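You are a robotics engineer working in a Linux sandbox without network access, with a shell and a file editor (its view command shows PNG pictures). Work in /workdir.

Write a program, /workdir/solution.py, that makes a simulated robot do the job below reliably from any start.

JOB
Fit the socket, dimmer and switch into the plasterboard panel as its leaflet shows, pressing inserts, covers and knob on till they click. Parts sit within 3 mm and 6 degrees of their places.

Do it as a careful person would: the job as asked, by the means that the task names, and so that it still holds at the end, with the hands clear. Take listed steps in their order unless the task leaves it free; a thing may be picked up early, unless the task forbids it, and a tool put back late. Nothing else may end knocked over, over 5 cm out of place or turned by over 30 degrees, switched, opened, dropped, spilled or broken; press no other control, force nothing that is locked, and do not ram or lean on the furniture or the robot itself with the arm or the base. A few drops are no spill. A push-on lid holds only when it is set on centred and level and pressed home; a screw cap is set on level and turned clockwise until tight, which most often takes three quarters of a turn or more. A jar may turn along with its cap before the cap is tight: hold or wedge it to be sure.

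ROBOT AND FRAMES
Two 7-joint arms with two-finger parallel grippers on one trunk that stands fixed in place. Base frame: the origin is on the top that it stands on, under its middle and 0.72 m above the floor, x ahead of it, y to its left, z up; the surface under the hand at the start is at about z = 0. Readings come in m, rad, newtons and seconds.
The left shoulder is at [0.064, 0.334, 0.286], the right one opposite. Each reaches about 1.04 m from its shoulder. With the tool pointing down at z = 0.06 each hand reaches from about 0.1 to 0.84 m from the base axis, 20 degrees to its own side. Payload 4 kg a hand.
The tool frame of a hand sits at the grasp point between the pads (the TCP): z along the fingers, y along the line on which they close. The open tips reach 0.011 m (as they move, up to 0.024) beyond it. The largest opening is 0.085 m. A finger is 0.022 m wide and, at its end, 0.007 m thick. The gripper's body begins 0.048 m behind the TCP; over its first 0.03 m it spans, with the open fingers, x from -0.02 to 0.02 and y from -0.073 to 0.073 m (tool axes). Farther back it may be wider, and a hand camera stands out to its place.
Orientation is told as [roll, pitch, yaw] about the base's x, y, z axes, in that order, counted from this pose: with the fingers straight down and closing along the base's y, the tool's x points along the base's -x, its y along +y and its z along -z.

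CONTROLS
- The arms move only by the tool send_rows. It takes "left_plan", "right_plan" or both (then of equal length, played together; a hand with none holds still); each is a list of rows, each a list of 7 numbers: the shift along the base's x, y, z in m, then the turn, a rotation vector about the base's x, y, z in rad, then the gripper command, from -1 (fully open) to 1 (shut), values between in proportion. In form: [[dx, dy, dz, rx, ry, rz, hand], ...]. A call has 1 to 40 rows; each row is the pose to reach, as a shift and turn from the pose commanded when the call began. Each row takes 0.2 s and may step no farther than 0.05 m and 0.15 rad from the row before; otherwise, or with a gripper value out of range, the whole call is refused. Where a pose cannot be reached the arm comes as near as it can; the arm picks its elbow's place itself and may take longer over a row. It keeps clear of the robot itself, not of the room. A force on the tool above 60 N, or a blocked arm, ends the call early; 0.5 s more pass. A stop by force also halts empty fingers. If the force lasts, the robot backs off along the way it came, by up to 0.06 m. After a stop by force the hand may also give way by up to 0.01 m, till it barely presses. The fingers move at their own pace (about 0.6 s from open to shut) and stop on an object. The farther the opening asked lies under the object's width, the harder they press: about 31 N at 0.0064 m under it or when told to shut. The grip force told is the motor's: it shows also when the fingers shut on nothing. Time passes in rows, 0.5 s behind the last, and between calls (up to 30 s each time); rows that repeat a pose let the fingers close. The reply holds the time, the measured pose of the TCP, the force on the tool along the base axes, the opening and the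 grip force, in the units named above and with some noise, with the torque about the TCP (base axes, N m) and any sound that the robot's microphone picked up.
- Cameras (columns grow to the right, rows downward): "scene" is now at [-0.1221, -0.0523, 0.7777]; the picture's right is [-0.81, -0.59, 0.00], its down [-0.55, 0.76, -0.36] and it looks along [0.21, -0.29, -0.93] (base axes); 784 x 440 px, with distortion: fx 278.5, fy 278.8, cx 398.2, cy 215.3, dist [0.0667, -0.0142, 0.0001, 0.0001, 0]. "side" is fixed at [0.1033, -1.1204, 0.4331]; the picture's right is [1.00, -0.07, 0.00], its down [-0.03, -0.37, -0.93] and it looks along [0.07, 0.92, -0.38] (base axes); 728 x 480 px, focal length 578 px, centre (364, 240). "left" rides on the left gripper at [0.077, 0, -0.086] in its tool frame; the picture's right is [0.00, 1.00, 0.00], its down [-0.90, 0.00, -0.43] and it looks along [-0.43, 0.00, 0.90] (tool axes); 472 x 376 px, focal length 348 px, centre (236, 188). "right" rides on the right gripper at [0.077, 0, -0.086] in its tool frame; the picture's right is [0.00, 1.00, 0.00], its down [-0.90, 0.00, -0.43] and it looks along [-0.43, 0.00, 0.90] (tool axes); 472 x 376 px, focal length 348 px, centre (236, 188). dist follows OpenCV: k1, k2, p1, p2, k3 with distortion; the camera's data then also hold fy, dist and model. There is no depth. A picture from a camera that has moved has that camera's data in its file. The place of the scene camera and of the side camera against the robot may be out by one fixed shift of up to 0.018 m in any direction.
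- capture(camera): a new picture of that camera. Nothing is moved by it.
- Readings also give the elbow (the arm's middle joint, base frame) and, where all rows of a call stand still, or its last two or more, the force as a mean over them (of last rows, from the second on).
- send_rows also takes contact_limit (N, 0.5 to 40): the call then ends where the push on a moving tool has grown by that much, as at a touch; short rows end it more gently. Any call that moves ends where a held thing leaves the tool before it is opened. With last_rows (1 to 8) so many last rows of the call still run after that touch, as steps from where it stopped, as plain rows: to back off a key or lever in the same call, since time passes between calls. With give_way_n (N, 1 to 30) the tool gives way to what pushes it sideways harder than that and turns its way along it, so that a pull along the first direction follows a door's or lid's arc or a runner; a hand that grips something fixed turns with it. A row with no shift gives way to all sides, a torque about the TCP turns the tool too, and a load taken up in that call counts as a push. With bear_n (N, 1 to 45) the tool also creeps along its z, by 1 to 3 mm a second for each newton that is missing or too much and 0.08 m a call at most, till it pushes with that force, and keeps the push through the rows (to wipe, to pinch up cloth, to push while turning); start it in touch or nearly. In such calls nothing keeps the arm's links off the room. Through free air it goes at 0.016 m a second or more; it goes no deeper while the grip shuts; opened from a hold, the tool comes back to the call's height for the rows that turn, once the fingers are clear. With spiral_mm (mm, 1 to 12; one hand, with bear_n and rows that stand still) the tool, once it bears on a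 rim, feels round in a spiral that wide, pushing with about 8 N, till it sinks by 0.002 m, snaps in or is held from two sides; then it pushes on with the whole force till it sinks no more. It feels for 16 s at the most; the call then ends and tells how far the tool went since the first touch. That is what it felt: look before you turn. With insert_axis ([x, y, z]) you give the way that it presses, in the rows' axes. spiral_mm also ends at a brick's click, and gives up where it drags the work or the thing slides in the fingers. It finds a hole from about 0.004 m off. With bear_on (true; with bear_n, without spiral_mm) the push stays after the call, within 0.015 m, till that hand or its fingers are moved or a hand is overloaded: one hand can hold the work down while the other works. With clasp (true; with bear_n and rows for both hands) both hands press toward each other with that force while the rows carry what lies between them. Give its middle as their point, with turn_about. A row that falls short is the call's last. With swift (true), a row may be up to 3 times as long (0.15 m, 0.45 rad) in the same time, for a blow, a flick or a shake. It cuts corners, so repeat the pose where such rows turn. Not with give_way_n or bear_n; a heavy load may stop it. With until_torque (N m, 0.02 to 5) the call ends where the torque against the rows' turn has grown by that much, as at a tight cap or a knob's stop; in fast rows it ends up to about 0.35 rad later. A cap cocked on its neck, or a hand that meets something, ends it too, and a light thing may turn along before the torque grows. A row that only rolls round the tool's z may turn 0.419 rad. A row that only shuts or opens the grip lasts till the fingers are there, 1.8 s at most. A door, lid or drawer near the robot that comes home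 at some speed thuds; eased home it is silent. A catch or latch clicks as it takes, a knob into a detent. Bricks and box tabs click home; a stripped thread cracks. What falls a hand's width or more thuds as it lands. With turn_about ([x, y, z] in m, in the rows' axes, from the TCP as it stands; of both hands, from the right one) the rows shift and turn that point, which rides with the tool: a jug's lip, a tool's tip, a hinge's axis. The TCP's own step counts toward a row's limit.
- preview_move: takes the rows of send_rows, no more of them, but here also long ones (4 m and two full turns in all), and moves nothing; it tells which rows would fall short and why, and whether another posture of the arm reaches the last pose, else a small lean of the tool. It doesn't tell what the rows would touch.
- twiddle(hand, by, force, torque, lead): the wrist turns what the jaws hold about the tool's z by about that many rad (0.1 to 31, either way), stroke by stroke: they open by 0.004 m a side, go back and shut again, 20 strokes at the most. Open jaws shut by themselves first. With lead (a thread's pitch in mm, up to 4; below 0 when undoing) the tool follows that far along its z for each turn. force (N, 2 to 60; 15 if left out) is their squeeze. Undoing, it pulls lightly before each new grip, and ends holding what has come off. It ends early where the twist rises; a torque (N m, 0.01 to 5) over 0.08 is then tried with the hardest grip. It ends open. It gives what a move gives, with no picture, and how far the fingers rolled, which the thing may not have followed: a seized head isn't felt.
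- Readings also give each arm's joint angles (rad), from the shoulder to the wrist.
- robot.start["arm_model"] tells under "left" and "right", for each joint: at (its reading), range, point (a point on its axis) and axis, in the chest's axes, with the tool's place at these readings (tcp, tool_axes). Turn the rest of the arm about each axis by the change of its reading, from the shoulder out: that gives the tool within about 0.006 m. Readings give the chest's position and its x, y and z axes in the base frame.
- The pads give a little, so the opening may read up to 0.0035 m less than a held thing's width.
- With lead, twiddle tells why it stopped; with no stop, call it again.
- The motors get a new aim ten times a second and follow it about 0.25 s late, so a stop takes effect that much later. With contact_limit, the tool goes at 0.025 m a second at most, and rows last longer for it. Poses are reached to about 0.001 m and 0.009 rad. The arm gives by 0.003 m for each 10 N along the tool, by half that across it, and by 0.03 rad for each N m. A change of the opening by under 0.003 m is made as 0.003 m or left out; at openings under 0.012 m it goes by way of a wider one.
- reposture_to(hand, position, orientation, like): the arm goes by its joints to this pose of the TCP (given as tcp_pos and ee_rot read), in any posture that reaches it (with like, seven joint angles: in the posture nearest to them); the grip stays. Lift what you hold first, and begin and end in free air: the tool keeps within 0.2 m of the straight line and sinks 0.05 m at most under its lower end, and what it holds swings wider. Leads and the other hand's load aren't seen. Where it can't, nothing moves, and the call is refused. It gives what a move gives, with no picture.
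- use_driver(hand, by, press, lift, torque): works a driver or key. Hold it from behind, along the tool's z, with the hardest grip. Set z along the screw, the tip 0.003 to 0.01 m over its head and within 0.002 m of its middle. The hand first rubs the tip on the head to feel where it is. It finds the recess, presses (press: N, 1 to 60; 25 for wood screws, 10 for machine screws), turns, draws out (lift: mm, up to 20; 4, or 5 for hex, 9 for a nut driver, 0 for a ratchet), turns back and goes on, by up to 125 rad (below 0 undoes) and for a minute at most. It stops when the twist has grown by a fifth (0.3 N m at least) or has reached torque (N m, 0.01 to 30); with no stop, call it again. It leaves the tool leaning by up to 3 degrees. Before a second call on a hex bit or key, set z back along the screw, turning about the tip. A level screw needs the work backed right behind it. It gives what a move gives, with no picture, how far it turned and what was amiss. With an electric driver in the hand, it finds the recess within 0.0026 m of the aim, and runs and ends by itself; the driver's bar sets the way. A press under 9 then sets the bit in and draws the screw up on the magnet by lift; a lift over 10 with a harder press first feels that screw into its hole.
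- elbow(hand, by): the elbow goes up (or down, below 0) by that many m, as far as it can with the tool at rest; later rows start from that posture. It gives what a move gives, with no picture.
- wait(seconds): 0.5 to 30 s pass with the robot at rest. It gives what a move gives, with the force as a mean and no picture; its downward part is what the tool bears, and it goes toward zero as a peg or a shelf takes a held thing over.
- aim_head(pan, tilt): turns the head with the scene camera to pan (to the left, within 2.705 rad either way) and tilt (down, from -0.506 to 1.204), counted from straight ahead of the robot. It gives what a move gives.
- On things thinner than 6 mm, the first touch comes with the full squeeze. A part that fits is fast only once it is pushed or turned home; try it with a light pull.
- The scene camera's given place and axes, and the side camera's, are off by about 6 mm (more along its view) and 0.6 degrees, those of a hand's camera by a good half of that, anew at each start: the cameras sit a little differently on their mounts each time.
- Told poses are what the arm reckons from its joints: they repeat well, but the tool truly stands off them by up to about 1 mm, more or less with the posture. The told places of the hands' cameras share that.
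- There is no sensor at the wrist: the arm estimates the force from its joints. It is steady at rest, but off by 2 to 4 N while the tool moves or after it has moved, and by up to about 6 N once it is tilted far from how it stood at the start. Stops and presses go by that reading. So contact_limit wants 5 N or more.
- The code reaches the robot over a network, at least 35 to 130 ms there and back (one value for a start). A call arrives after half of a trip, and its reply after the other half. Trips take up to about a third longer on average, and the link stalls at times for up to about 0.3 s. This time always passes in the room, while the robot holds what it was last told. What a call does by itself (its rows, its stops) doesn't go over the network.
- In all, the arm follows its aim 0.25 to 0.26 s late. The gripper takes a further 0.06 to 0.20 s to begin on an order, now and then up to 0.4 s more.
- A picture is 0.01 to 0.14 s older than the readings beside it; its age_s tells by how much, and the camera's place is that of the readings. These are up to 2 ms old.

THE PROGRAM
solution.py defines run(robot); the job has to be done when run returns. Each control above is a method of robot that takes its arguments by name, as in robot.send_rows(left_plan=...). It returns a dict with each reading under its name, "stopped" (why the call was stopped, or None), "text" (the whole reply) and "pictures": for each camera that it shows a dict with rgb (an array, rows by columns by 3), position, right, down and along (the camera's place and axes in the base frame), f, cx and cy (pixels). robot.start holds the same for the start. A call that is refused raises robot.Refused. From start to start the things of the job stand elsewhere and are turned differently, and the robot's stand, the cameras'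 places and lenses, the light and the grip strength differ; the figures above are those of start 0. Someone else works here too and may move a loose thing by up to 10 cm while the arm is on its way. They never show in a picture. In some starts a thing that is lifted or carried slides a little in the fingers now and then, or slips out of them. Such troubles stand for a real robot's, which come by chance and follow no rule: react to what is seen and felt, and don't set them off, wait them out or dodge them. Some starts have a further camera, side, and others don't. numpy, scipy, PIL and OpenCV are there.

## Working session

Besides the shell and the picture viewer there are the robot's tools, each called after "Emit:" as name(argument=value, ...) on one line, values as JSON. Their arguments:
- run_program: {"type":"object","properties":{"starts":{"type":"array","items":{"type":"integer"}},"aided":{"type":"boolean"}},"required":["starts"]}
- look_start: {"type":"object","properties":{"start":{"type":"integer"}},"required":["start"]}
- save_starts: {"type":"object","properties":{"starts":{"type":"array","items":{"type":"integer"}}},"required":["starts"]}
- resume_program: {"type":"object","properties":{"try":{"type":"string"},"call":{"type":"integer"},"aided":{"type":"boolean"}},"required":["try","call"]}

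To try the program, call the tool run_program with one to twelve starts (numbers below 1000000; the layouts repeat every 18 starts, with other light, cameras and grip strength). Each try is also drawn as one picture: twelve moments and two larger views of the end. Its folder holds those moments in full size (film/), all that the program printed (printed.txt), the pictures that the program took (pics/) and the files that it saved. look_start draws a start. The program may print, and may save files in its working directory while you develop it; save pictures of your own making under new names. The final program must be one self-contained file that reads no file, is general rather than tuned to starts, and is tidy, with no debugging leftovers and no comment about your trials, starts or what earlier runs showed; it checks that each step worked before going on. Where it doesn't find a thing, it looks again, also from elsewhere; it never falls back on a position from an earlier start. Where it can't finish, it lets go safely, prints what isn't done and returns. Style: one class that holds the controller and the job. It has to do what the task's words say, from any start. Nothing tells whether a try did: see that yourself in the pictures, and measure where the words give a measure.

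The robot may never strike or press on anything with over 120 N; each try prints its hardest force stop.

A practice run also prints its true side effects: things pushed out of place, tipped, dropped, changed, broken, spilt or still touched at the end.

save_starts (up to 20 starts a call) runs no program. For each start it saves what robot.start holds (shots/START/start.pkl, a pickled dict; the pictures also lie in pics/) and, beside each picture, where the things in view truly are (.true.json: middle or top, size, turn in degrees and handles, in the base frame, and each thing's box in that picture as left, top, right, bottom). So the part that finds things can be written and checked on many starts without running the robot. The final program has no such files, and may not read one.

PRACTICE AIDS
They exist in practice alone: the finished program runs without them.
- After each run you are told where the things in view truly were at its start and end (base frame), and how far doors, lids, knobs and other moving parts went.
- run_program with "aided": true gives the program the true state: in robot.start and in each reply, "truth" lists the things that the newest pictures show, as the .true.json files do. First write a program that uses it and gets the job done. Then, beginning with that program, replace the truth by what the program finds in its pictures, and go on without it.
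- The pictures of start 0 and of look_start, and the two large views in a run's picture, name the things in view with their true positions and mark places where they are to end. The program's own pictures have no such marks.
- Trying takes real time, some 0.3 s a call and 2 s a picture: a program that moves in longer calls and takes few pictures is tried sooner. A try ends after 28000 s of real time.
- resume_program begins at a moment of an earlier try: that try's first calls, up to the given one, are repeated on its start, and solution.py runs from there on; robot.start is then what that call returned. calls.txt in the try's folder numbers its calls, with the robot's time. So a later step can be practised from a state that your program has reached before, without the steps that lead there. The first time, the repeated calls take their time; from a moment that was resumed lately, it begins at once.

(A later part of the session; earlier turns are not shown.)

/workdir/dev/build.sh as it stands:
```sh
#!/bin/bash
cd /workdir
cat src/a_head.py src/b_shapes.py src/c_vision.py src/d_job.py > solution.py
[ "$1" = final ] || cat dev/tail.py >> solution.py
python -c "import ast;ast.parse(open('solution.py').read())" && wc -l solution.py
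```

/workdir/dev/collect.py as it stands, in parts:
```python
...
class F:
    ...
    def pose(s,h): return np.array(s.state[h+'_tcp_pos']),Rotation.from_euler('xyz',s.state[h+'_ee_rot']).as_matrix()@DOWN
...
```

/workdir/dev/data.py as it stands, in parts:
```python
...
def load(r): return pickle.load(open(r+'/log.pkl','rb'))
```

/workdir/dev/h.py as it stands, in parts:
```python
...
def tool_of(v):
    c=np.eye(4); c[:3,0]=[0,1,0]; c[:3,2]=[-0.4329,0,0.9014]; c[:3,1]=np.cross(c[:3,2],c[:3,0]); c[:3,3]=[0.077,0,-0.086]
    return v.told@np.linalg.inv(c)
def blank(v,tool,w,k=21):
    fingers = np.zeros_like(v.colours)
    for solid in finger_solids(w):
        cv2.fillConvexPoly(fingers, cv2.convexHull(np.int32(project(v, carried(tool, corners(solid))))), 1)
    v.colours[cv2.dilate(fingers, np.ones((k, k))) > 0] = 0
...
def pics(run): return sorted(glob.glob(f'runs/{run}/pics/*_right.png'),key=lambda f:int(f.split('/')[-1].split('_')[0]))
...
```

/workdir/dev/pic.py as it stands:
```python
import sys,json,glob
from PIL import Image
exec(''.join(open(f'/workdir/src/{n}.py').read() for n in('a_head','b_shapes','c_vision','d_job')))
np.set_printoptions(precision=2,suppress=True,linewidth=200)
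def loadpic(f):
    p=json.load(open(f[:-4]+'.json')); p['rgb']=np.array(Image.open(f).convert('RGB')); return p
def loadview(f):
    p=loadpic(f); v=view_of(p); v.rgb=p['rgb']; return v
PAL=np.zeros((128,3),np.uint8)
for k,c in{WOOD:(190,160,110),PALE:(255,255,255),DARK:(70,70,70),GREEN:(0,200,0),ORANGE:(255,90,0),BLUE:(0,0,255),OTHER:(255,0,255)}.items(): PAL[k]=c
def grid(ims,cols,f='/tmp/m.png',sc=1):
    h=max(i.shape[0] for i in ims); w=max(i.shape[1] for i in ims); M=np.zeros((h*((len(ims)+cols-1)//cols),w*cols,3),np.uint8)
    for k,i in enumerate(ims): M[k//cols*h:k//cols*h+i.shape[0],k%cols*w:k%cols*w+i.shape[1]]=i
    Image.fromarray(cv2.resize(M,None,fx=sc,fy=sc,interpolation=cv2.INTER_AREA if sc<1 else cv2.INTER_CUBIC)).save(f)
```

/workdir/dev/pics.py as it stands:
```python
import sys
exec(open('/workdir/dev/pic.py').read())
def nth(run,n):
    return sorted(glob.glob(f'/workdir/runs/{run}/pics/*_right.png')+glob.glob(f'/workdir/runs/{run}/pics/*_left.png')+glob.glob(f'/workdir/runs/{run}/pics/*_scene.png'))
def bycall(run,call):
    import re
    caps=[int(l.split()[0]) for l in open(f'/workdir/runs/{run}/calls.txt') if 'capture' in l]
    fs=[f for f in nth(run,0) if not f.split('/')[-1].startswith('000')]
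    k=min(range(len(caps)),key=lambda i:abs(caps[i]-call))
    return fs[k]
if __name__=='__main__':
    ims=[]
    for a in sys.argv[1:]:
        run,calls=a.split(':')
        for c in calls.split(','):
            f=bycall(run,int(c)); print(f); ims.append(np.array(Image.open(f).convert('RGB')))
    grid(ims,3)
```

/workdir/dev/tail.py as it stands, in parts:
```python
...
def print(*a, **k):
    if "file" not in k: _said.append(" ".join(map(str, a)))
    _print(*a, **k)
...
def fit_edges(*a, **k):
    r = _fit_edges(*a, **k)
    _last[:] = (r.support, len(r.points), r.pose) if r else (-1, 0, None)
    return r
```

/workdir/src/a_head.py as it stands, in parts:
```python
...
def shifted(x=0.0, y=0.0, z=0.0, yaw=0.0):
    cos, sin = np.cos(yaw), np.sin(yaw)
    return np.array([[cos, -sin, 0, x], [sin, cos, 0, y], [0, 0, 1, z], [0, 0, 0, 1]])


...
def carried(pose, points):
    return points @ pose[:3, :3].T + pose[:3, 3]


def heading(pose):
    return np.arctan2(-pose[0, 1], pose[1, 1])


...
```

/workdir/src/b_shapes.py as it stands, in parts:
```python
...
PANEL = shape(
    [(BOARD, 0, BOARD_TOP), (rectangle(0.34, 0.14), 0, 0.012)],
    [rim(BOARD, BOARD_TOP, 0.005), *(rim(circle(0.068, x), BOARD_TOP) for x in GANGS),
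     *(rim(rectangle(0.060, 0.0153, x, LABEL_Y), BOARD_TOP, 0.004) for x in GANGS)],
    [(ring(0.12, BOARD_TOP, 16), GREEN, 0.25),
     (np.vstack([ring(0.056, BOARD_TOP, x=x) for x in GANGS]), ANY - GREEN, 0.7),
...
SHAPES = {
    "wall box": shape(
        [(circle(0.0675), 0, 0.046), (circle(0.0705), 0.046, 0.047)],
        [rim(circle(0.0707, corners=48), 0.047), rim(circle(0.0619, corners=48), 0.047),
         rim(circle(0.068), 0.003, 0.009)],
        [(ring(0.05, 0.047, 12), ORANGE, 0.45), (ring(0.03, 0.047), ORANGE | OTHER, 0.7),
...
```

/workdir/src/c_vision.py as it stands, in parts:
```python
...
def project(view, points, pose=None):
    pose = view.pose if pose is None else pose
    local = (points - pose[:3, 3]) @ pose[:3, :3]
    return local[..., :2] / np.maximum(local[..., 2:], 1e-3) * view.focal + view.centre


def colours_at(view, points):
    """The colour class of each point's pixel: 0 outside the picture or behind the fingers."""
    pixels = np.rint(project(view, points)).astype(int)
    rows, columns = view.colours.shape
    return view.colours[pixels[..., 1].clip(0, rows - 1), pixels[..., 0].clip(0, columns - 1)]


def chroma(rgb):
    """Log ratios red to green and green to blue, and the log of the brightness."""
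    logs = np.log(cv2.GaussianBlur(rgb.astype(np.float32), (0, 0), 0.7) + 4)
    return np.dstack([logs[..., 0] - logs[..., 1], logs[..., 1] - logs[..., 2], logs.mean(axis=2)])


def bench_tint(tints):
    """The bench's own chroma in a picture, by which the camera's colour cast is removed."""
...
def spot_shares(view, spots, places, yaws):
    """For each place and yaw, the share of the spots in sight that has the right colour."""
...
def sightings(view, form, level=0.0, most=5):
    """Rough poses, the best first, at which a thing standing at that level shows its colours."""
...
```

Emit:
resume_program(try="043_start103", call=462)

```text
start 103: the program ran to its end; ended at 781 s after 4 calls; force stops 0; side effects: none; picture: runs/045_start103/film.png
truly, at the start (base frame, m): wall box middle [0.174, -0.035, 0.024], turned -103.0 degrees; wall box middle [0.329, -0.036, 0.024], turned -92.0 degrees; wall box middle [0.452, -0.008, 0.024], turned -72.0 degrees; triple frame middle [0.375, -0.276, 0.006], turned -89.0 degrees; socket insert middle [0.407, -0.552, 0.02], turned -96.0 degrees; dimmer insert middle [0.151, -0.443, 0.028], turned -70.0 degrees; switch insert middle [0.258, -0.514, 0.02], turned -102.0 degrees; socket cover middle [0.189, 0.074, 0.007], turned -80.0 degrees; dimmer cover middle [0.143, -0.633, 0.007], turned -65.0 degrees; switch rocker middle [0.356, 0.069, 0.007], turned -61.0 degrees; dimmer knob middle [0.342, -0.63, 0.008], turned -82.0 degrees; panel leaflet middle [0.6, -0.317, 0.133], turned -95.0 degrees; worn stator middle [0.34, 0.155, 0.05], turned -90.0 degrees; wing nut middle [0.43, 0.17, 0.012], turned -120.0 degrees; new stator middle [0.24, 0.16, 0.05], turned -90.0 degrees; wing nut middle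 [0.43, 0.245, 0.012], turned -70.0 degrees
truly, at the end (base frame, m): wall box middle [0.259, -0.352, 0.034], turned -93.0 degrees; wall box middle [0.26, -0.279, 0.034], turned -90.0 degrees; wall box middle [0.26, -0.209, 0.034], turned -92.0 degrees; triple frame middle [0.26, -0.28, 0.062], turned -90.0 degrees; socket insert middle [0.26, -0.209, 0.05], turned -90.0 degrees; dimmer insert middle [0.26, -0.28, 0.057], turned -90.0 degrees; switch insert middle [0.26, -0.351, 0.05], turned -90.0 degrees; socket cover middle [0.26, -0.209, 0.066], turned -91.0 degrees; dimmer cover middle [0.26, -0.28, 0.066], turned -90.0 degrees; switch rocker middle [0.26, -0.351, 0.066], turned -90.0 degrees; dimmer knob middle [0.26, -0.28, 0.082], turned -59.0 degrees; scrap tray middle [0.275, 0.545, 0.018], turned -90.0 degrees; outlet flange middle [0.405, 0.375, 0.027], turned -87.0 degrees; panel leaflet middle [0.6, -0.317, 0.133], turned -95.0 degrees; pump leaflet middle [0.649, 0.335, 0.133], turned -90.0 degrees; wing nut middle [0.43, 0.245, 0.012], turned -70.0 degrees
[ 1.4  0.7  1.8  2.3  2.5 -1.2 -2. ] True
[-0.6  0.1 -0.   1.7  0.   1.3 -0. ] False [ 0.3 -0.5  0.3]
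```

```bash
cd /workdir; dev/build.sh; cp solution.py /tmp/sol_dev_0700.py
```

```text
1626 solution.py
```

Emit:
run_program(starts=[108,109,110,111,112,113,114,115,116,117,118,119])

```text
start 108: the program ran to its end; ended at 764 s after 440 calls; force stops 0; side effects: none; picture: runs/046_start108/film.png
truly, at the start (base frame, m): wall box middle [0.18, -0.077, 0.024], turned -109.0 degrees; wall box middle [0.313, -0.076, 0.024], turned -74.0 degrees; wall box middle [0.496, -0.101, 0.024], turned -74.0 degrees; triple frame middle [0.42, -0.278, 0.006], turned -90.0 degrees; socket insert middle [0.442, -0.521, 0.02], turned -82.0 degrees; dimmer insert middle [0.194, -0.488, 0.028], turned -86.0 degrees; switch insert middle [0.336, -0.509, 0.02], turned -104.0 degrees; socket cover middle [0.272, 0.079, 0.007], turned -79.0 degrees; dimmer cover middle [0.109, -0.565, 0.007], turned -94.0 degrees; switch rocker middle [0.382, 0.022, 0.007], turned -106.0 degrees; dimmer knob middle [0.321, -0.637, 0.008], turned -76.0 degrees; panel leaflet middle [0.662, -0.22, 0.133], turned -91.0 degrees; worn stator middle [0.34, 0.155, 0.05], turned -90.0 degrees; wing nut middle [0.43, 0.17, 0.012], turned -120.0 degrees; new stator middle [0.24, 0.16, 0.05], turned -90.0 degrees
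truly, at the end (base frame, m): wall box middle [0.26, -0.279, 0.034], turned -89.0 degrees; wall box middle [0.26, -0.208, 0.034], turned -91.0 degrees; wall box middle [0.259, -0.351, 0.034], turned -90.0 degrees; triple frame middle [0.26, -0.28, 0.062], turned -90.0 degrees; socket insert middle [0.26, -0.209, 0.05], turned -91.0 degrees; dimmer insert middle [0.26, -0.28, 0.057], turned -90.0 degrees; switch insert middle [0.26, -0.351, 0.05], turned -90.0 degrees; socket cover middle [0.26, -0.209, 0.066], turned -90.0 degrees; dimmer cover middle [0.26, -0.28, 0.066], turned -90.0 degrees; switch rocker middle [0.26, -0.351, 0.066], turned -90.0 degrees; dimmer knob middle [0.26, -0.28, 0.082], turned -143.0 degrees; scrap tray middle [0.275, 0.545, 0.018], turned -90.0 degrees; outlet flange middle [0.405, 0.375, 0.027], turned -87.0 degrees; pump leaflet middle [0.649, 0.335, 0.133], turned -90.0 degrees; wing nut middle [0.43, 0.245, 0.012], turned -70.0 degrees
switch insert: it slipped out of the fingers
socket cover: it slipped out of the fingers

start 109: the program ran to its end; ended at 632 s after 398 calls; force stops 0; side effects: none; picture: runs/046_start109/film.png
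truly, at the start (base frame, m): wall box middle [0.11, -0.136, 0.024], turned -94.0 degrees; wall box middle [0.249, -0.076, 0.024], turned -69.0 degrees; wall box middle [0.478, -0.046, 0.024], turned -104.0 degrees; triple frame middle [0.43, -0.257, 0.006], turned -82.0 degrees; socket insert middle [0.408, -0.469, 0.02], turned -107.0 degrees; dimmer insert middle [0.144, -0.521, 0.028], turned -103.0 degrees; switch insert middle [0.256, -0.498, 0.02], turned -99.0 degrees; socket cover middle [0.138, 0.001, 0.007], turned -122.0 degrees; dimmer cover middle [0.265, -0.608, 0.007], turned -81.0 degrees; switch rocker middle [0.33, 0.043, 0.007], turned -54.0 degrees; dimmer knob middle [0.366, -0.575, 0.008], turned -107.0 degrees; worn stator middle [0.34, 0.155, 0.05], turned -90.0 degrees; panel leaflet middle [0.641, -0.251, 0.133], turned -89.0 degrees; wing nut middle [0.43, 0.17, 0.012], turned -120.0 degrees; new stator middle [0.24, 0.16, 0.05], turned -90.0 degrees
truly, at the end (base frame, m): wall box middle [0.26, -0.279, 0.034], turned -92.0 degrees; wall box middle [0.26, -0.351, 0.034], turned -91.0 degrees; triple frame middle [0.26, -0.28, 0.062], turned -90.0 degrees; socket insert middle [0.26, -0.209, 0.05], turned -90.0 degrees; dimmer insert middle [0.26, -0.28, 0.057], turned -90.0 degrees; switch insert middle [0.26, -0.351, 0.05], turned -90.0 degrees; socket cover middle [0.26, -0.209, 0.066], turned -90.0 degrees; dimmer cover middle [0.26, -0.28, 0.066], turned -90.0 degrees; switch rocker middle [0.26, -0.351, 0.066], turned -90.0 degrees; dimmer knob middle [0.26, -0.28, 0.082], turned -61.0 degrees; scrap tray middle [0.275, 0.545, 0.018], turned -90.0 degrees; outlet flange middle [0.405, 0.375, 0.027], turned -87.0 degrees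; pump leaflet middle [0.649, 0.335, 0.133], turned -90.0 degrees; wing nut middle [0.43, 0.245, 0.012], turned -70.0 degrees

start 110: the program ran to its end; ended at 688 s after 441 calls; force stops 0; side effects: none; picture: runs/046_start110/film.png
truly, at the start (base frame, m): wall box middle [0.148, -0.066, 0.024], turned -122.0 degrees; wall box middle [0.318, -0.076, 0.024], turned -90.0 degrees; wall box middle [0.458, -0.045, 0.024], turned -82.0 degrees; triple frame middle [0.424, -0.291, 0.006], turned -94.0 degrees; socket insert middle [0.378, -0.472, 0.02], turned -118.0 degrees; dimmer insert middle [0.181, -0.51, 0.028], turned -94.0 degrees; switch insert middle [0.276, -0.482, 0.02], turned -94.0 degrees; socket cover middle [0.153, 0.079, 0.007], turned -100.0 degrees; dimmer cover middle [0.149, -0.601, 0.007], turned -91.0 degrees; switch rocker middle [0.348, 0.022, 0.007], turned -99.0 degrees; dimmer knob middle [0.34, -0.607, 0.008], turned -58.0 degrees; worn stator middle [0.34, 0.155, 0.05], turned -90.0 degrees; wing nut middle [0.43, 0.17, 0.012], turned -120.0 degrees; new stator middle [0.24, 0.16, 0.05], turned -90.0 degrees; wing nut middle [0.43, 0.245, 0.012], turned -70.0 degrees
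truly, at the end (base frame, m): wall box middle [0.26, -0.28, 0.034], turned -89.0 degrees; wall box middle [0.26, -0.352, 0.034], turned -91.0 degrees; wall box middle [0.26, -0.209, 0.034], turned -89.0 degrees; triple frame middle [0.26, -0.28, 0.062], turned -90.0 degrees; socket insert middle [0.26, -0.209, 0.05], turned -90.0 degrees; dimmer insert middle [0.26, -0.28, 0.057], turned -90.0 degrees; switch insert middle [0.26, -0.351, 0.05], turned -90.0 degrees; socket cover middle [0.26, -0.209, 0.066], turned -90.0 degrees; dimmer cover middle [0.26, -0.28, 0.066], turned -90.0 degrees; switch rocker middle [0.26, -0.351, 0.066], turned -90.0 degrees; dimmer knob middle [0.26, -0.28, 0.082], turned -104.0 degrees; scrap tray middle [0.275, 0.545, 0.018], turned -90.0 degrees; outlet flange middle [0.405, 0.375, 0.027], turned -87.0 degrees; panel leaflet middle [0.606, -0.352, 0.133], turned -93.0 degrees; pump leaflet middle [0.649, 0.335, 0.133], turned -90.0 degrees; wing nut middle [0.43, 0.245, 0.012], turned -70.0 degrees
wall box: it was not between the fingers
socket insert: it is not home

start 111: the program ran to its end; ended at 693 s after 425 calls; force stops 0; side effects: none; picture: runs/046_start111/film.png
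truly, at the start (base frame, m): wall box middle [0.142, -0.029, 0.024], turned -87.0 degrees; wall box middle [0.25, -0.056, 0.024], turned -80.0 degrees; wall box middle [0.429, -0.077, 0.024], turned -74.0 degrees; triple frame middle [0.416, -0.281, 0.006], turned -96.0 degrees; socket insert middle [0.433, -0.464, 0.02], turned -91.0 degrees; dimmer insert middle [0.217, -0.481, 0.028], turned -65.0 degrees; switch insert middle [0.331, -0.526, 0.02], turned -79.0 degrees; socket cover middle [0.197, 0.076, 0.007], turned -96.0 degrees; dimmer cover middle [0.138, -0.598, 0.007], turned -91.0 degrees; switch rocker middle [0.314, 0.064, 0.007], turned -118.0 degrees; dimmer knob middle [0.416, -0.568, 0.008], turned -115.0 degrees; panel leaflet middle [0.624, -0.385, 0.133], turned -93.0 degrees; worn stator middle [0.34, 0.155, 0.05], turned -90.0 degrees; wing nut middle [0.43, 0.17, 0.012], turned -120.0 degrees; new stator middle [0.24, 0.16, 0.05], turned -90.0 degrees
truly, at the end (base frame, m): wall box middle [0.26, -0.351, 0.034], turned -90.0 degrees; wall box middle [0.26, -0.279, 0.034], turned -88.0 degrees; wall box middle [0.26, -0.208, 0.034], turned -90.0 degrees; triple frame middle [0.26, -0.28, 0.062], turned -90.0 degrees; socket insert middle [0.26, -0.209, 0.05], turned -90.0 degrees; dimmer insert middle [0.26, -0.28, 0.057], turned -91.0 degrees; switch insert middle [0.26, -0.351, 0.05], turned -90.0 degrees; socket cover middle [0.26, -0.209, 0.066], turned -90.0 degrees; dimmer cover middle [0.26, -0.28, 0.066], turned -90.0 degrees; switch rocker middle [0.26, -0.351, 0.066], turned -90.0 degrees; dimmer knob middle [0.26, -0.28, 0.082], turned -51.0 degrees; scrap tray middle [0.275, 0.545, 0.018], turned -90.0 degrees; outlet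 flange middle [0.405, 0.375, 0.027], turned -87.0 degrees; panel leaflet middle [0.624, -0.385, 0.133], turned -93.0 degrees; pump leaflet middle [0.649, 0.335, 0.133], turned -90.0 degrees; wing nut middle [0.43, 0.245, 0.012], turned -70.0 degrees
switch insert: it was not between the fingers

start 112: the program ran to its end; ended at 601 s after 383 calls; force stops 0; side effects: none; picture: runs/046_start112/film.png
truly, at the start (base frame, m): wall box middle [0.224, -0.07, 0.024], turned -82.0 degrees; wall box middle [0.316, -0.04, 0.024], turned -94.0 degrees; wall box middle [0.422, 0.001, 0.024], turned -118.0 degrees; triple frame middle [0.398, -0.27, 0.006], turned -77.0 degrees; socket insert middle [0.41, -0.572, 0.02], turned -93.0 degrees; dimmer insert middle [0.205, -0.502, 0.028], turned -72.0 degrees; switch insert middle [0.314, -0.523, 0.02], turned -72.0 degrees; socket cover middle [0.228, 0.039, 0.007], turned -116.0 degrees; dimmer cover middle [0.151, -0.632, 0.007], turned -63.0 degrees; switch rocker middle [0.329, 0.063, 0.007], turned -83.0 degrees; dimmer knob middle [0.359, -0.651, 0.008], turned -68.0 degrees; panel leaflet middle [0.609, -0.284, 0.133], turned -90.0 degrees; worn stator middle [0.34, 0.155, 0.05], turned -90.0 degrees; wing nut middle [0.43, 0.17, 0.012], turned -120.0 degrees; new stator middle [0.24, 0.16, 0.05], turned -90.0 degrees; wing nut middle [0.43, 0.245, 0.012], turned -70.0 degrees
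truly, at the end (base frame, m): wall box middle [0.26, -0.209, 0.034], turned -89.0 degrees; wall box middle [0.26, -0.279, 0.034], turned -89.0 degrees; wall box middle [0.26, -0.351, 0.034], turned -93.0 degrees; triple frame middle [0.26, -0.28, 0.062], turned -90.0 degrees; socket insert middle [0.26, -0.209, 0.05], turned -91.0 degrees; dimmer insert middle [0.26, -0.28, 0.057], turned -90.0 degrees; switch insert middle [0.26, -0.351, 0.05], turned -90.0 degrees; socket cover middle [0.26, -0.209, 0.066], turned -90.0 degrees; dimmer cover middle [0.26, -0.28, 0.066], turned -91.0 degrees; switch rocker middle [0.26, -0.351, 0.066], turned -90.0 degrees; dimmer knob middle [0.26, -0.28, 0.082], turned -67.0 degrees; scrap tray middle [0.275, 0.545, 0.018], turned -90.0 degrees; outlet flange middle [0.405, 0.375, 0.027], turned -87.0 degrees; pump leaflet middle [0.649, 0.335, 0.133], turned -90.0 degrees; wing nut middle [0.43, 0.245, 0.012], turned -70.0 degrees; panel leaflet middle [0.609, -0.284, 0.133], turned -90.0 degrees

start 113: the program ran to its end; ended at 791 s after 489 calls; force stops 0; side effects: none; picture: runs/046_start113/film.png
truly, at the start (base frame, m): wall box middle [0.137, -0.076, 0.024], turned -67.0 degrees; wall box middle [0.286, -0.037, 0.024], turned -103.0 degrees; wall box middle [0.475, -0.162, 0.024], turned -83.0 degrees; triple frame middle [0.372, -0.255, 0.006], turned -91.0 degrees; socket insert middle [0.443, -0.448, 0.02], turned -94.0 degrees; dimmer insert middle [0.2, -0.519, 0.028], turned -102.0 degrees; switch insert middle [0.316, -0.475, 0.02], turned -75.0 degrees; socket cover middle [0.156, 0.09, 0.007], turned -56.0 degrees; dimmer cover middle [0.245, -0.615, 0.007], turned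 -56.0 degrees; switch rocker middle [0.383, 0.005, 0.007], turned -95.0 degrees; dimmer knob middle [0.385, -0.595, 0.008], turned -96.0 degrees; panel leaflet middle [0.654, -0.256, 0.133], turned -87.0 degrees; worn stator middle [0.34, 0.155, 0.05], turned -90.0 degrees; wing nut middle [0.43, 0.17, 0.012], turned -120.0 degrees; new stator middle [0.24, 0.16, 0.05], turned -90.0 degrees
truly, at the end (base frame, m): wall box middle [0.26, -0.209, 0.034], turned -89.0 degrees; wall box middle [0.26, -0.279, 0.034], turned -91.0 degrees; wall box middle [0.26, -0.351, 0.034], turned -91.0 degrees; triple frame middle [0.26, -0.28, 0.062], turned -90.0 degrees; socket insert middle [0.26, -0.209, 0.05], turned -89.0 degrees; dimmer insert middle [0.26, -0.28, 0.057], turned -90.0 degrees; switch insert middle [0.26, -0.351, 0.05], turned -89.0 degrees; socket cover middle [0.26, -0.209, 0.066], turned -90.0 degrees; dimmer cover middle [0.26, -0.28, 0.066], turned -90.0 degrees; switch rocker middle [0.26, -0.351, 0.066], turned -90.0 degrees; dimmer knob middle [0.26, -0.28, 0.082], turned -52.0 degrees; scrap tray middle [0.275, 0.545, 0.018], turned -90.0 degrees; outlet flange middle [0.405, 0.375, 0.027], turned -87.0 degrees; pump leaflet middle [0.649, 0.335, 0.133], turned -90.0 degrees; wing nut middle [0.43, 0.245, 0.012], turned -70.0 degrees
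wall box: it was not between the fingers
socket insert: it is not home

start 114: the program ran to its end; ended at 748 s after 427 calls; force stops 0; side effects: none; picture: runs/046_start114/film.png
truly, at the start (base frame, m): wall box middle [0.102, -0.103, 0.024], turned -100.0 degrees; wall box middle [0.241, -0.052, 0.024], turned -104.0 degrees; wall box middle [0.465, -0.032, 0.024], turned -129.0 degrees; triple frame middle [0.425, -0.243, 0.006], turned -86.0 degrees; socket insert middle [0.404, -0.492, 0.02], turned -108.0 degrees; dimmer insert middle [0.127, -0.524, 0.028], turned -120.0 degrees; switch insert middle [0.283, -0.513, 0.02], turned -113.0 degrees; socket cover middle [0.118, 0.009, 0.007], turned -104.0 degrees; dimmer cover middle [0.293, -0.646, 0.007], turned -98.0 degrees; switch rocker middle [0.367, 0.049, 0.007], turned -80.0 degrees; dimmer knob middle [0.412, -0.617, 0.008], turned -86.0 degrees; worn stator middle [0.34, 0.155, 0.05], turned -90.0 degrees; wing nut middle [0.43, 0.17, 0.012], turned -120.0 degrees; panel leaflet middle [0.614, -0.32, 0.133], turned -96.0 degrees; new stator middle [0.24, 0.16, 0.05], turned -90.0 degrees; wing nut middle [0.43, 0.245, 0.012], turned -70.0 degrees
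truly, at the end (base frame, m): wall box middle [0.26, -0.352, 0.034], turned -93.0 degrees; wall box middle [0.26, -0.209, 0.034], turned -92.0 degrees; wall box middle [0.26, -0.28, 0.034], turned -88.0 degrees; triple frame middle [0.26, -0.28, 0.062], turned -90.0 degrees; socket insert middle [0.26, -0.209, 0.05], turned -90.0 degrees; dimmer insert middle [0.26, -0.28, 0.057], turned -90.0 degrees; switch insert middle [0.26, -0.351, 0.05], turned -90.0 degrees; socket cover middle [0.26, -0.209, 0.066], turned -90.0 degrees; dimmer cover middle [0.26, -0.28, 0.066], turned -89.0 degrees; switch rocker middle [0.26, -0.351, 0.066], turned -90.0 degrees; dimmer knob middle [0.26, -0.28, 0.082], turned -154.0 degrees; scrap tray middle [0.275, 0.545, 0.018], turned -90.0 degrees; outlet flange middle [0.405, 0.375, 0.027], turned -87.0 degrees; panel leaflet middle [0.614, -0.32, 0.133], turned -96.0 degrees; pump leaflet middle [0.649, 0.335, 0.133], turned -90.0 degrees; wing nut middle [0.43, 0.245, 0.012], turned -70.0 degrees
socket insert: it slipped out of the fingers
socket insert: it slipped out of the fingers

start 115: the program ran to its end; ended at 727 s after 422 calls; force stops 0; side effects: none; picture: runs/046_start115/film.png
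truly, at the start (base frame, m): wall box middle [0.218, -0.06, 0.024], turned -80.0 degrees; wall box middle [0.329, -0.056, 0.024], turned -81.0 degrees; wall box middle [0.436, -0.042, 0.024], turned -116.0 degrees; triple frame middle [0.421, -0.286, 0.006], turned -86.0 degrees; socket insert middle [0.383, -0.48, 0.02], turned -88.0 degrees; dimmer insert middle [0.115, -0.528, 0.028], turned -59.0 degrees; switch insert middle [0.259, -0.483, 0.02], turned -81.0 degrees; socket cover middle [0.151, 0.04, 0.007], turned -116.0 degrees; dimmer cover middle [0.25, -0.601, 0.007], turned -63.0 degrees; switch rocker middle [0.317, 0.07, 0.007], turned -55.0 degrees; dimmer knob middle [0.335, -0.657, 0.008], turned -100.0 degrees; panel leaflet middle [0.606, -0.246, 0.133], turned -93.0 degrees; worn stator middle [0.34, 0.155, 0.05], turned -90.0 degrees; wing nut middle [0.43, 0.17, 0.012], turned -120.0 degrees; new stator middle [0.24, 0.16, 0.05], turned -90.0 degrees; wing nut middle [0.43, 0.245, 0.012], turned -70.0 degrees
truly, at the end (base frame, m): wall box middle [0.26, -0.28, 0.034], turned -88.0 degrees; wall box middle [0.26, -0.209, 0.034], turned -89.0 degrees; wall box middle [0.26, -0.352, 0.034], turned -90.0 degrees; triple frame middle [0.26, -0.28, 0.062], turned -90.0 degrees; socket insert middle [0.26, -0.209, 0.05], turned -90.0 degrees; dimmer insert middle [0.26, -0.28, 0.057], turned -89.0 degrees; switch insert middle [0.26, -0.351, 0.05], turned -90.0 degrees; socket cover middle [0.26, -0.209, 0.066], turned -90.0 degrees; dimmer cover middle [0.26, -0.28, 0.066], turned -90.0 degrees; switch rocker middle [0.26, -0.351, 0.066], turned -90.0 degrees; dimmer knob middle [0.26, -0.28, 0.082], turned -145.0 degrees; scrap tray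 middle [0.275, 0.545, 0.018], turned -90.0 degrees; outlet flange middle [0.405, 0.375, 0.027], turned -87.0 degrees; pump leaflet middle [0.649, 0.335, 0.133], turned -90.0 degrees; wing nut middle [0.43, 0.245, 0.012], turned -70.0 degrees; panel leaflet middle [0.606, -0.246, 0.133], turned -93.0 degrees
wall box: it was not between the fingers

start 116: the program ran to its end; ended at 567 s after 358 calls; force stops 0; side effects: none; picture: runs/046_start116/film.png
truly, at the start (base frame, m): wall box middle [0.128, -0.122, 0.024], turned -89.0 degrees; wall box middle [0.335, -0.038, 0.024], turned -105.0 degrees; wall box middle [0.485, -0.095, 0.024], turned -90.0 degrees; triple frame middle [0.44, -0.271, 0.006], turned -126.0 degrees; socket insert middle [0.439, -0.564, 0.02], turned -83.0 degrees; dimmer insert middle [0.088, -0.439, 0.028], turned -72.0 degrees; switch insert middle [0.329, -0.493, 0.02], turned -111.0 degrees; socket cover middle [0.33, 0.066, 0.007], turned -120.0 degrees; dimmer cover middle [0.119, -0.633, 0.007], turned -70.0 degrees; switch rocker middle [0.241, -0.031, 0.007], turned -91.0 degrees; dimmer knob middle [0.359, -0.583, 0.008], turned -120.0 degrees; panel leaflet middle [0.658, -0.312, 0.133], turned -91.0 degrees; worn stator middle [0.34, 0.155, 0.05], turned -90.0 degrees; wing nut middle [0.43, 0.17, 0.012], turned -120.0 degrees; new stator middle [0.24, 0.16, 0.05], turned -90.0 degrees
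truly, at the end (base frame, m): wall box middle [0.26, -0.351, 0.034], turned -90.0 degrees; wall box middle [0.26, -0.28, 0.034], turned -89.0 degrees; wall box middle [0.26, -0.208, 0.034], turned -90.0 degrees; triple frame middle [0.26, -0.28, 0.062], turned -90.0 degrees; socket insert middle [0.26, -0.209, 0.05], turned -90.0 degrees; dimmer insert middle [0.26, -0.28, 0.057], turned -89.0 degrees; switch insert middle [0.26, -0.351, 0.05], turned -90.0 degrees; socket cover middle [0.26, -0.209, 0.066], turned -90.0 degrees; dimmer cover middle [0.26, -0.28, 0.066], turned -89.0 degrees; switch rocker middle [0.26, -0.351, 0.066], turned -89.0 degrees; dimmer knob middle [0.26, -0.28, 0.082], turned -75.0 degrees; scrap tray middle [0.275, 0.545, 0.018], turned -90.0 degrees; outlet flange middle [0.405, 0.375, 0.027], turned -87.0 degrees; pump leaflet middle [0.649, 0.335, 0.133], turned -90.0 degrees; wing nut middle [0.43, 0.245, 0.012], turned -70.0 degrees; panel leaflet middle [0.658, -0.312, 0.133], turned -91.0 degrees

start 117: the program ran to its end; ended at 706 s after 400 calls; force stops 0; side effects: none; picture: runs/046_start117/film.png
truly, at the start (base frame, m): wall box middle [0.149, -0.064, 0.024], turned -121.0 degrees; wall box middle [0.277, -0.059, 0.024], turned -111.0 degrees; wall box middle [0.413, -0.004, 0.024], turned -113.0 degrees; triple frame middle [0.436, -0.275, 0.006], turned -106.0 degrees; socket insert middle [0.516, -0.481, 0.02], turned -106.0 degrees; dimmer insert middle [0.148, -0.511, 0.028], turned -119.0 degrees; switch insert middle [0.315, -0.532, 0.02], turned -101.0 degrees; socket cover middle [0.113, 0.061, 0.007], turned -119.0 degrees; dimmer cover middle [0.168, -0.633, 0.007],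 turned -102.0 degrees; switch rocker middle [0.31, 0.039, 0.007], turned -98.0 degrees; dimmer knob middle [0.371, -0.652, 0.008], turned -104.0 degrees; panel leaflet middle [0.629, -0.173, 0.133], turned -89.0 degrees; worn stator middle [0.34, 0.155, 0.05], turned -90.0 degrees; wing nut middle [0.43, 0.17, 0.012], turned -120.0 degrees; new stator middle [0.24, 0.16, 0.05], turned -90.0 degrees
truly, at the end (base frame, m): wall box middle [0.26, -0.28, 0.034], turned -88.0 degrees; wall box middle [0.26, -0.209, 0.034], turned -91.0 degrees; wall box middle [0.26, -0.351, 0.034], turned -88.0 degrees; triple frame middle [0.26, -0.28, 0.062], turned -90.0 degrees; socket insert middle [0.26, -0.209, 0.05], turned -89.0 degrees; dimmer insert middle [0.26, -0.28, 0.057], turned -90.0 degrees; switch insert middle [0.26, -0.351, 0.05], turned -89.0 degrees; socket cover middle [0.26, -0.209, 0.066], turned -90.0 degrees; dimmer cover middle [0.264, -0.297, 0.079], turned -91.0 degrees; switch rocker middle [0.31, 0.039, 0.007], turned -98.0 degrees; dimmer knob middle [0.371, -0.652, 0.008], turned -104.0 degrees; scrap tray middle [0.275, 0.545, 0.018], turned -90.0 degrees; outlet flange middle [0.405, 0.375, 0.027], turned -87.0 degrees; pump leaflet middle [0.649, 0.335, 0.133], turned -90.0 degrees; wing nut middle [0.43, 0.245, 0.012], turned -70.0 degrees
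dimmer cover: it slipped out of the fingers
a part was not found
Not fitted: dimmer cover, switch rocker, knob

start 118: the program ran to its end; ended at 952 s after 465 calls; force stops 0; side effects: none; picture: runs/046_start118/film.png
truly, at the start (base frame, m): wall box middle [0.122, -0.024, 0.024], turned -74.0 degrees; wall box middle [0.247, -0.057, 0.024], turned -79.0 degrees; wall box middle [0.405, -0.066, 0.024], turned -58.0 degrees; triple frame middle [0.406, -0.356, 0.006], turned -81.0 degrees; socket insert middle [0.458, -0.546, 0.02], turned -100.0 degrees; dimmer insert middle [0.144, -0.468, 0.028], turned -67.0 degrees; switch insert middle [0.246, -0.526, 0.02], turned -94.0 degrees; socket cover middle [0.224, 0.072, 0.007], turned -108.0 degrees; dimmer cover middle [0.32, -0.649, 0.007], turned -95.0 degrees; switch rocker middle [0.361, 0.033, 0.007], turned -75.0 degrees; dimmer knob middle [0.366, -0.534, 0.008], turned -121.0 degrees; panel leaflet middle [0.596, -0.15, 0.133], turned -85.0 degrees; worn stator middle [0.34, 0.155, 0.05], turned -90.0 degrees; wing nut middle [0.43, 0.17, 0.012], turned -120.0 degrees; new stator middle [0.24, 0.16, 0.05], turned -90.0 degrees
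truly, at the end (base frame, m): wall box middle [0.26, -0.28, 0.034], turned -89.0 degrees; wall box middle [0.26, -0.209, 0.034], turned -92.0 degrees; wall box middle [0.259, -0.35, 0.034], turned -91.0 degrees; triple frame middle [0.406, -0.356, 0.006], turned -81.0 degrees; socket insert middle [0.26, -0.209, 0.05], turned -90.0 degrees; dimmer insert middle [0.26, -0.28, 0.057], turned -90.0 degrees; switch insert middle [0.26, -0.351, 0.05], turned -90.0 degrees; socket cover middle [0.224, 0.072, 0.007], turned -108.0 degrees; dimmer cover middle [0.32, -0.649, 0.007], turned -95.0 degrees; switch rocker middle [0.361, 0.033, 0.007], turned -75.0 degrees; dimmer knob middle [0.366, -0.534, 0.008], turned -121.0 degrees; scrap tray middle [0.275, 0.545, 0.018], turned -90.0 degrees; outlet flange middle [0.405, 0.375, 0.027], turned -87.0 degrees; pump leaflet middle [0.649, 0.335, 0.133], turned -90.0 degrees; wing nut middle [0.43, 0.245, 0.012], turned -70.0 degrees
a part was not found
Not fitted: frame, socket cover, dimmer cover, switch rocker, knob

start 119: the program ran to its end; ended at 763 s after 446 calls; force stops 0; side effects: none; picture: runs/046_start119/film.png
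truly, at the start (base frame, m): wall box middle [0.129, -0.036, 0.024], turned -91.0 degrees; wall box middle [0.235, -0.032, 0.024], turned -100.0 degrees; wall box middle [0.425, -0.04, 0.024], turned -87.0 degrees; triple frame middle [0.413, -0.228, 0.006], turned -77.0 degrees; socket insert middle [0.413, -0.478, 0.02], turned -76.0 degrees; dimmer insert middle [0.191, -0.481, 0.028], turned -100.0 degrees; switch insert middle [0.314, -0.525, 0.02], turned -86.0 degrees; socket cover middle [0.243, 0.083, 0.007], turned -112.0 degrees; dimmer cover middle [0.173, -0.626, 0.007], turned -113.0 degrees; switch rocker middle [0.361, 0.052, 0.007], turned -62.0 degrees; dimmer knob middle [0.438, -0.563, 0.008], turned -65.0 degrees; panel leaflet middle [0.621, -0.321, 0.133], turned -88.0 degrees; wing nut middle [0.43, 0.17, 0.012], turned -120.0 degrees; worn stator middle [0.34, 0.155, 0.05], turned -90.0 degrees; wing nut middle [0.43, 0.245, 0.012], turned -70.0 degrees; pump leaflet middle [0.649, 0.335, 0.133], turned -90.0 degrees
truly, at the end (base frame, m): wall box middle [0.26, -0.351, 0.034], turned -88.0 degrees; wall box middle [0.261, -0.28, 0.034], turned -92.0 degrees; wall box middle [0.26, -0.208, 0.034], turned -91.0 degrees; triple frame middle [0.26, -0.28, 0.062], turned -90.0 degrees; socket insert middle [0.26, -0.209, 0.05], turned -90.0 degrees; dimmer insert middle [0.26, -0.28, 0.057], turned -90.0 degrees; switch insert middle [0.26, -0.351, 0.05], turned -90.0 degrees; socket cover middle [0.26, -0.209, 0.066], turned -90.0 degrees; dimmer cover middle [0.26, -0.28, 0.066], turned -90.0 degrees; switch rocker middle [0.26, -0.351, 0.066], turned -90.0 degrees; dimmer knob middle [0.26, -0.28, 0.082], turned -110.0 degrees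; scrap tray middle [0.275, 0.545, 0.018], turned -90.0 degrees; outlet flange middle [0.405, 0.375, 0.027], turned -87.0 degrees; panel leaflet middle [0.621, -0.321, 0.133], turned -88.0 degrees; pump leaflet middle [0.649, 0.335, 0.133], turned -90.0 degrees; wing nut middle [0.43, 0.245, 0.012], turned -70.0 degrees
socket insert: it slipped out of the fingers
```

```bash
cd /workdir; grep -v travel runs/046_start117/log.txt | sed -n "/start ('dimmer cover/,\$p" | cut -c1-200 | head -20; echo; grep "loose\|calibrated" runs/046_start118/log.txt | cut -c1-400;  grep -v travel runs/046_start118/log.txt | sed -n "/start ('frame/,\$p" | cut -c1-200 | head -8
python - <<'E'
exec(open('dev/h.py').read())
run='046_start118'
st=pickle.load(open(f'runs/{run}/state.pkl','rb'))
ims=[]
for f in pics(run)[1:12]:
    v=loadview(f); v.pose=v.told@st['mount']; blank(v,tool_of(v),0.085)
    form=SHAPES['frame']; pose=shifted(.406,-.356,0,np.radians(-81))
    sh=[round(float(spot_shares(v,sp,pose[None,:3,3],np.array([heading(pose)]))[0]),2) for sp in form.spots]
    fit=fit_edges(v,form,pose,(0.002,0.002,0.0003,0.002,0.002,0.06))
    print(f[-14:],sh,fit and round(fit.support,2),len(sightings(v,form)))
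    if sh[0]>0.3 and len(ims)<6: ims+= [v.rgb,PAL[v.colours&127]]
print([sp[2] for sp in form.spots])
grid(ims,4,sc=0.8)
E
```

```text
== start ('dimmer cover', 1)
  plan dimmer cover [ 168.7 -632.2    0. ] 77.3 cost 0.23 turn 90 lean -0.14 final
  plan dimmer cover [ 168.3 -632.8   -0.2] 77.8 cost -0.07 turn 90 lean -0.14 final
  measure True [ 0.3 -0.1 -0. ] [0. 1. 2.] sup 0.95
  measure True [-0.7  0.2 -0.3] [-0. -1. -1.] sup 0.99
  held  [-0.5  0.   0.1] [-1. 39.  3.] sup 0.86 top 0.13
  held  [ 0.1 -0.1  0.4] [-0. 32.  1.] sup 0.79 top 0.13
  held SLID [-1.3 -0.1 -0.8] [-2. 50.  0.] sup 0.86 top 0.13
  held  [-0. -0. -0.] [-0.  0. -0.] sup 0.86 top 0.13
   #281 t=452 {} z=131.1 tip=105.8 F [-0.4, -1.7, -0.6] w 0.0 the held thing left the tool; the comman 
  RECOVER #281 pic 64  w 0.0 [ 262.6 -280.1  131.1] 179.7 sup 0.86 ['dimmer cover: it slipped out of the fingers']
  SEARCH dimmer cover [ 259.9 -280.2   66. ] #285-298 [] merits [(-567, 0.3), (-572, 0.0), (-592, 0.0), (-808, 0.1)]
  SEARCH dimmer cover [ 259.9 -280.2   66. ] #323-336 [] merits [(-531, 0.0), (-539, 0.0), (-667, 1.7), (-680, 1.5)]
  infeasible [[0.31, -1.1, 0.22, -2.31, 0.6, 0.0]] row 31: joint 6, 7 at its end (1 is at the shoulder); short by 0.001 m and 0.262 rad; another posture of the arm reaches
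  infeasible [[0.36, -1.26, 0.22, -2.41, 0.6, 0.0]] row 31: joint 6, 7 at its end (1 is at the shoulder); short by 0.003 m and 0.611 rad; another posture of the arm reaches
  RECOVER #397 pic 99  w 0.0851 [ 471.9 -494.6  274.2] -164.9 sup 0.98 ['a part was not found']

calibrated right 10 [ 260.5 -280.     0. ] -90.0 [ 0.7 -1.5  5.3] [-0.  3. -1.]
loose [('wall box', 406.0, -66.0), ('wall box', 247.0, -57.0), ('switch rocker', 361.0, 33.0), ('wall box', 123.0, -24.0), ('knob', 366.0, -534.0), ('socket insert', 458.0, -546.0), ('dimmer cover', 321.0, -649.0)]
== start ('frame', 1)
  SEARCH frame [ -57.7 -352.6    6. ] #347-349 [] merits [(0, 3.1), (0, 3.1), (0, 3.1), (0, 3.1)]
  SEARCH frame [  -4.5 -422.5    6. ] #352-353 [] merits [(0, 3.1), (0, 3.1), (0, 3.1), (0, 3.1)]
  SEARCH frame [ 260.5 -280.    62. ] #356-369 [] merits [(0, 1.6), (0, 1.5), (0, 1.4), (-8, 1.7)]
  SEARCH frame [ -19.5 -218.9    6. ] #412-426 [] merits [(0, 1.2), (0, 1.2), (0, 1.1), (0, 1.1)]
  infeasible [[0.22, -1.36, 0.14, -2.56, 0.45, 0.0]] row 31: joint 4 at its end (1 is at the shoulder); short by 0.038 m and 5.498 rad; another posture of the arm reaches th
  infeasible [[0.24, -1.02, 0.1, -2.65, 0.6, 0.0]] row 31: the arm would meet the robot's body; short by 0.034 m and 5.585 rad; another posture of the arm reaches the last
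  infeasible [[0.22, -1.36, 0.14, -2.56, 0.45, 0.0]] row 31: joint 4 at its end (1 is at the shoulder); short by 0.038 m and 5.498 rad; another posture of the arm reaches th
/008_right.png [0.0, 1.0, 0.0, 0.0, 0.0, 1.0] 1.0 0
/012_right.png [0.0, 0.95, 0.0, 0.0, 0.0, 0.84] 1.0 0
/015_right.png [0.0, 0.0, 0.0, 0.0, 0.0, 0.0] None 0
/019_right.png [0.0, 0.0, 0.0, 0.0, 0.0, 0.0] None 0
/023_right.png [0.0, 0.36, 0.0, 0.0, 0.5, 0.45] 1.0 0
/026_right.png [0.0, 1.0, 0.17, 0.0, 0.05, 1.0] 1.0 0
/032_right.png [0.55, 0.95, 0.95, 0.53, 0.0, 0.84] 1.0 0
/036_right.png [0.95, 1.0, 0.93, 0.93, 0.5, 0.52] 1.0 0
/039_right.png [0.33, 1.0, 0.07, 0.33, 0.14, 0.65] 0.99 0
/043_right.png [0.71, 0.71, 1.0, 0.71, 0.07, 0.52] 1.0 0
/048_right.png [0.0, 0.0, 0.0, 0.0, 0.0, 0.0] None 0
[0.5, 0.6, 0.72, 0.72, 0.72, 0.6]
```

View /tmp/m.png

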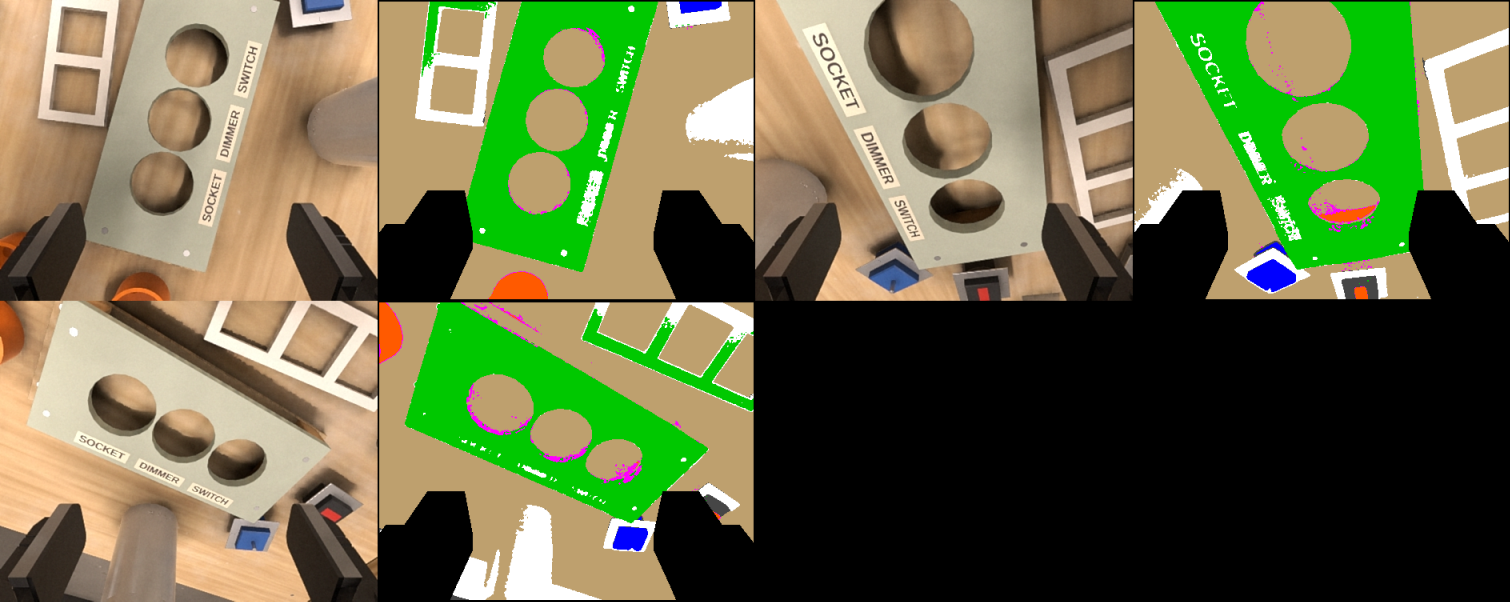

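```bash
cd /workdir; cat > /tmp/c.py <<'E'
exec(open('/workdir/dev/h.py').read())
def samples(run,idx=range(1,12)):
    st=pickle.load(open(f'runs/{run}/state.pkl','rb'))
    for k in idx:
        f=pics(run)[k]
        v=loadview(f); v.pose=v.told@st['mount']; blank(v,tool_of(v),0.085)
        t=chroma(v.rgb); b=bench_tint(t); t=t-b
        out=[f[-13:-10],'bench',b.round(2)]
        for name,pts in (('frame',carried(shifted(.406,-.356,0,np.radians(-81)),np.vstack([sp[0] for sp in SHAPES['frame'].spots[2:5]]))),('panel',carried(st['panel'],PANEL.spots[2][0]))):
            ok=colours_at(v,pts)>0
            if ok.sum()<8: continue
            px=np.rint(project(v,pts[ok])).astype(int); c=v.rgb[px[:,1],px[:,0]]; tt=np.median(t[px[:,1],px[:,0]],0)
            out+=[name,np.median(c,0),'pal %.2f grn %.3f l %.2f'%(-(0.15*tt[0]+0.25*tt[1])/0.085,0.6*tt[1]-tt[0],tt[2])]
        print(*out)
samples('046_start118')
E
python /tmp/c.py; python - <<'E'
exec(open('/workdir/dev/h.py').read())
ims=[]
for f in pics('046_start118')[1:7]:
    v=loadview(f); ims+=[v.rgb,PAL[v.colours&127]]
grid(ims,4,sc=0.7)
E
```

```text
008 bench [0.21 0.26 5.19] frame [254. 255. 254.] pal 1.13 grn 0.053 l 0.37 panel [209.5 200.5 175.5] pal 0.66 grn 0.090 l 0.11
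012 bench [0.23 0.31 5.12] frame [255. 248. 229.] pal 1.04 grn 0.068 l 0.39 panel [207. 199. 172.] pal 0.85 grn 0.090 l 0.16
015 bench [0.23 0.31 5.15] panel [195.  187.  163.5] pal 0.86 grn 0.090 l 0.07
019 bench [0.23 0.31 5.17]
023 bench [0.22 0.29 5.13] frame [251. 228. 208.] pal 0.83 grn 0.001 l 0.31
026 bench [0.22 0.28 5.06] frame [255.  250.  232.5] pal 0.97 grn 0.072 l 0.46 panel [207.  197.5 174. ] pal 0.75 grn 0.084 l 0.23
032 bench [0.23 0.31 4.96] frame [252.  231.  211.5] pal 0.90 grn 0.010 l 0.50 panel [191.5 183.5 159.5] pal 0.85 grn 0.088 l 0.24
036 bench [0.23 0.31 4.91] frame [216. 196. 178.] pal 0.89 grn 0.003 l 0.39 panel [198. 190. 166.] pal 0.86 grn 0.084 l 0.33
039 bench [0.22 0.3  5.14] frame [255.  248.5 230. ] pal 1.02 grn 0.066 l 0.38 panel [213.5 206.  180. ] pal 0.82 grn 0.083 l 0.18
043 bench [0.23 0.32 4.95] frame [236. 215. 196.] pal 0.91 grn -0.001 l 0.44 panel [192.  186.  162.5] pal 0.87 grn 0.083 l 0.26
048 bench [0.24 0.3  5.07]
```

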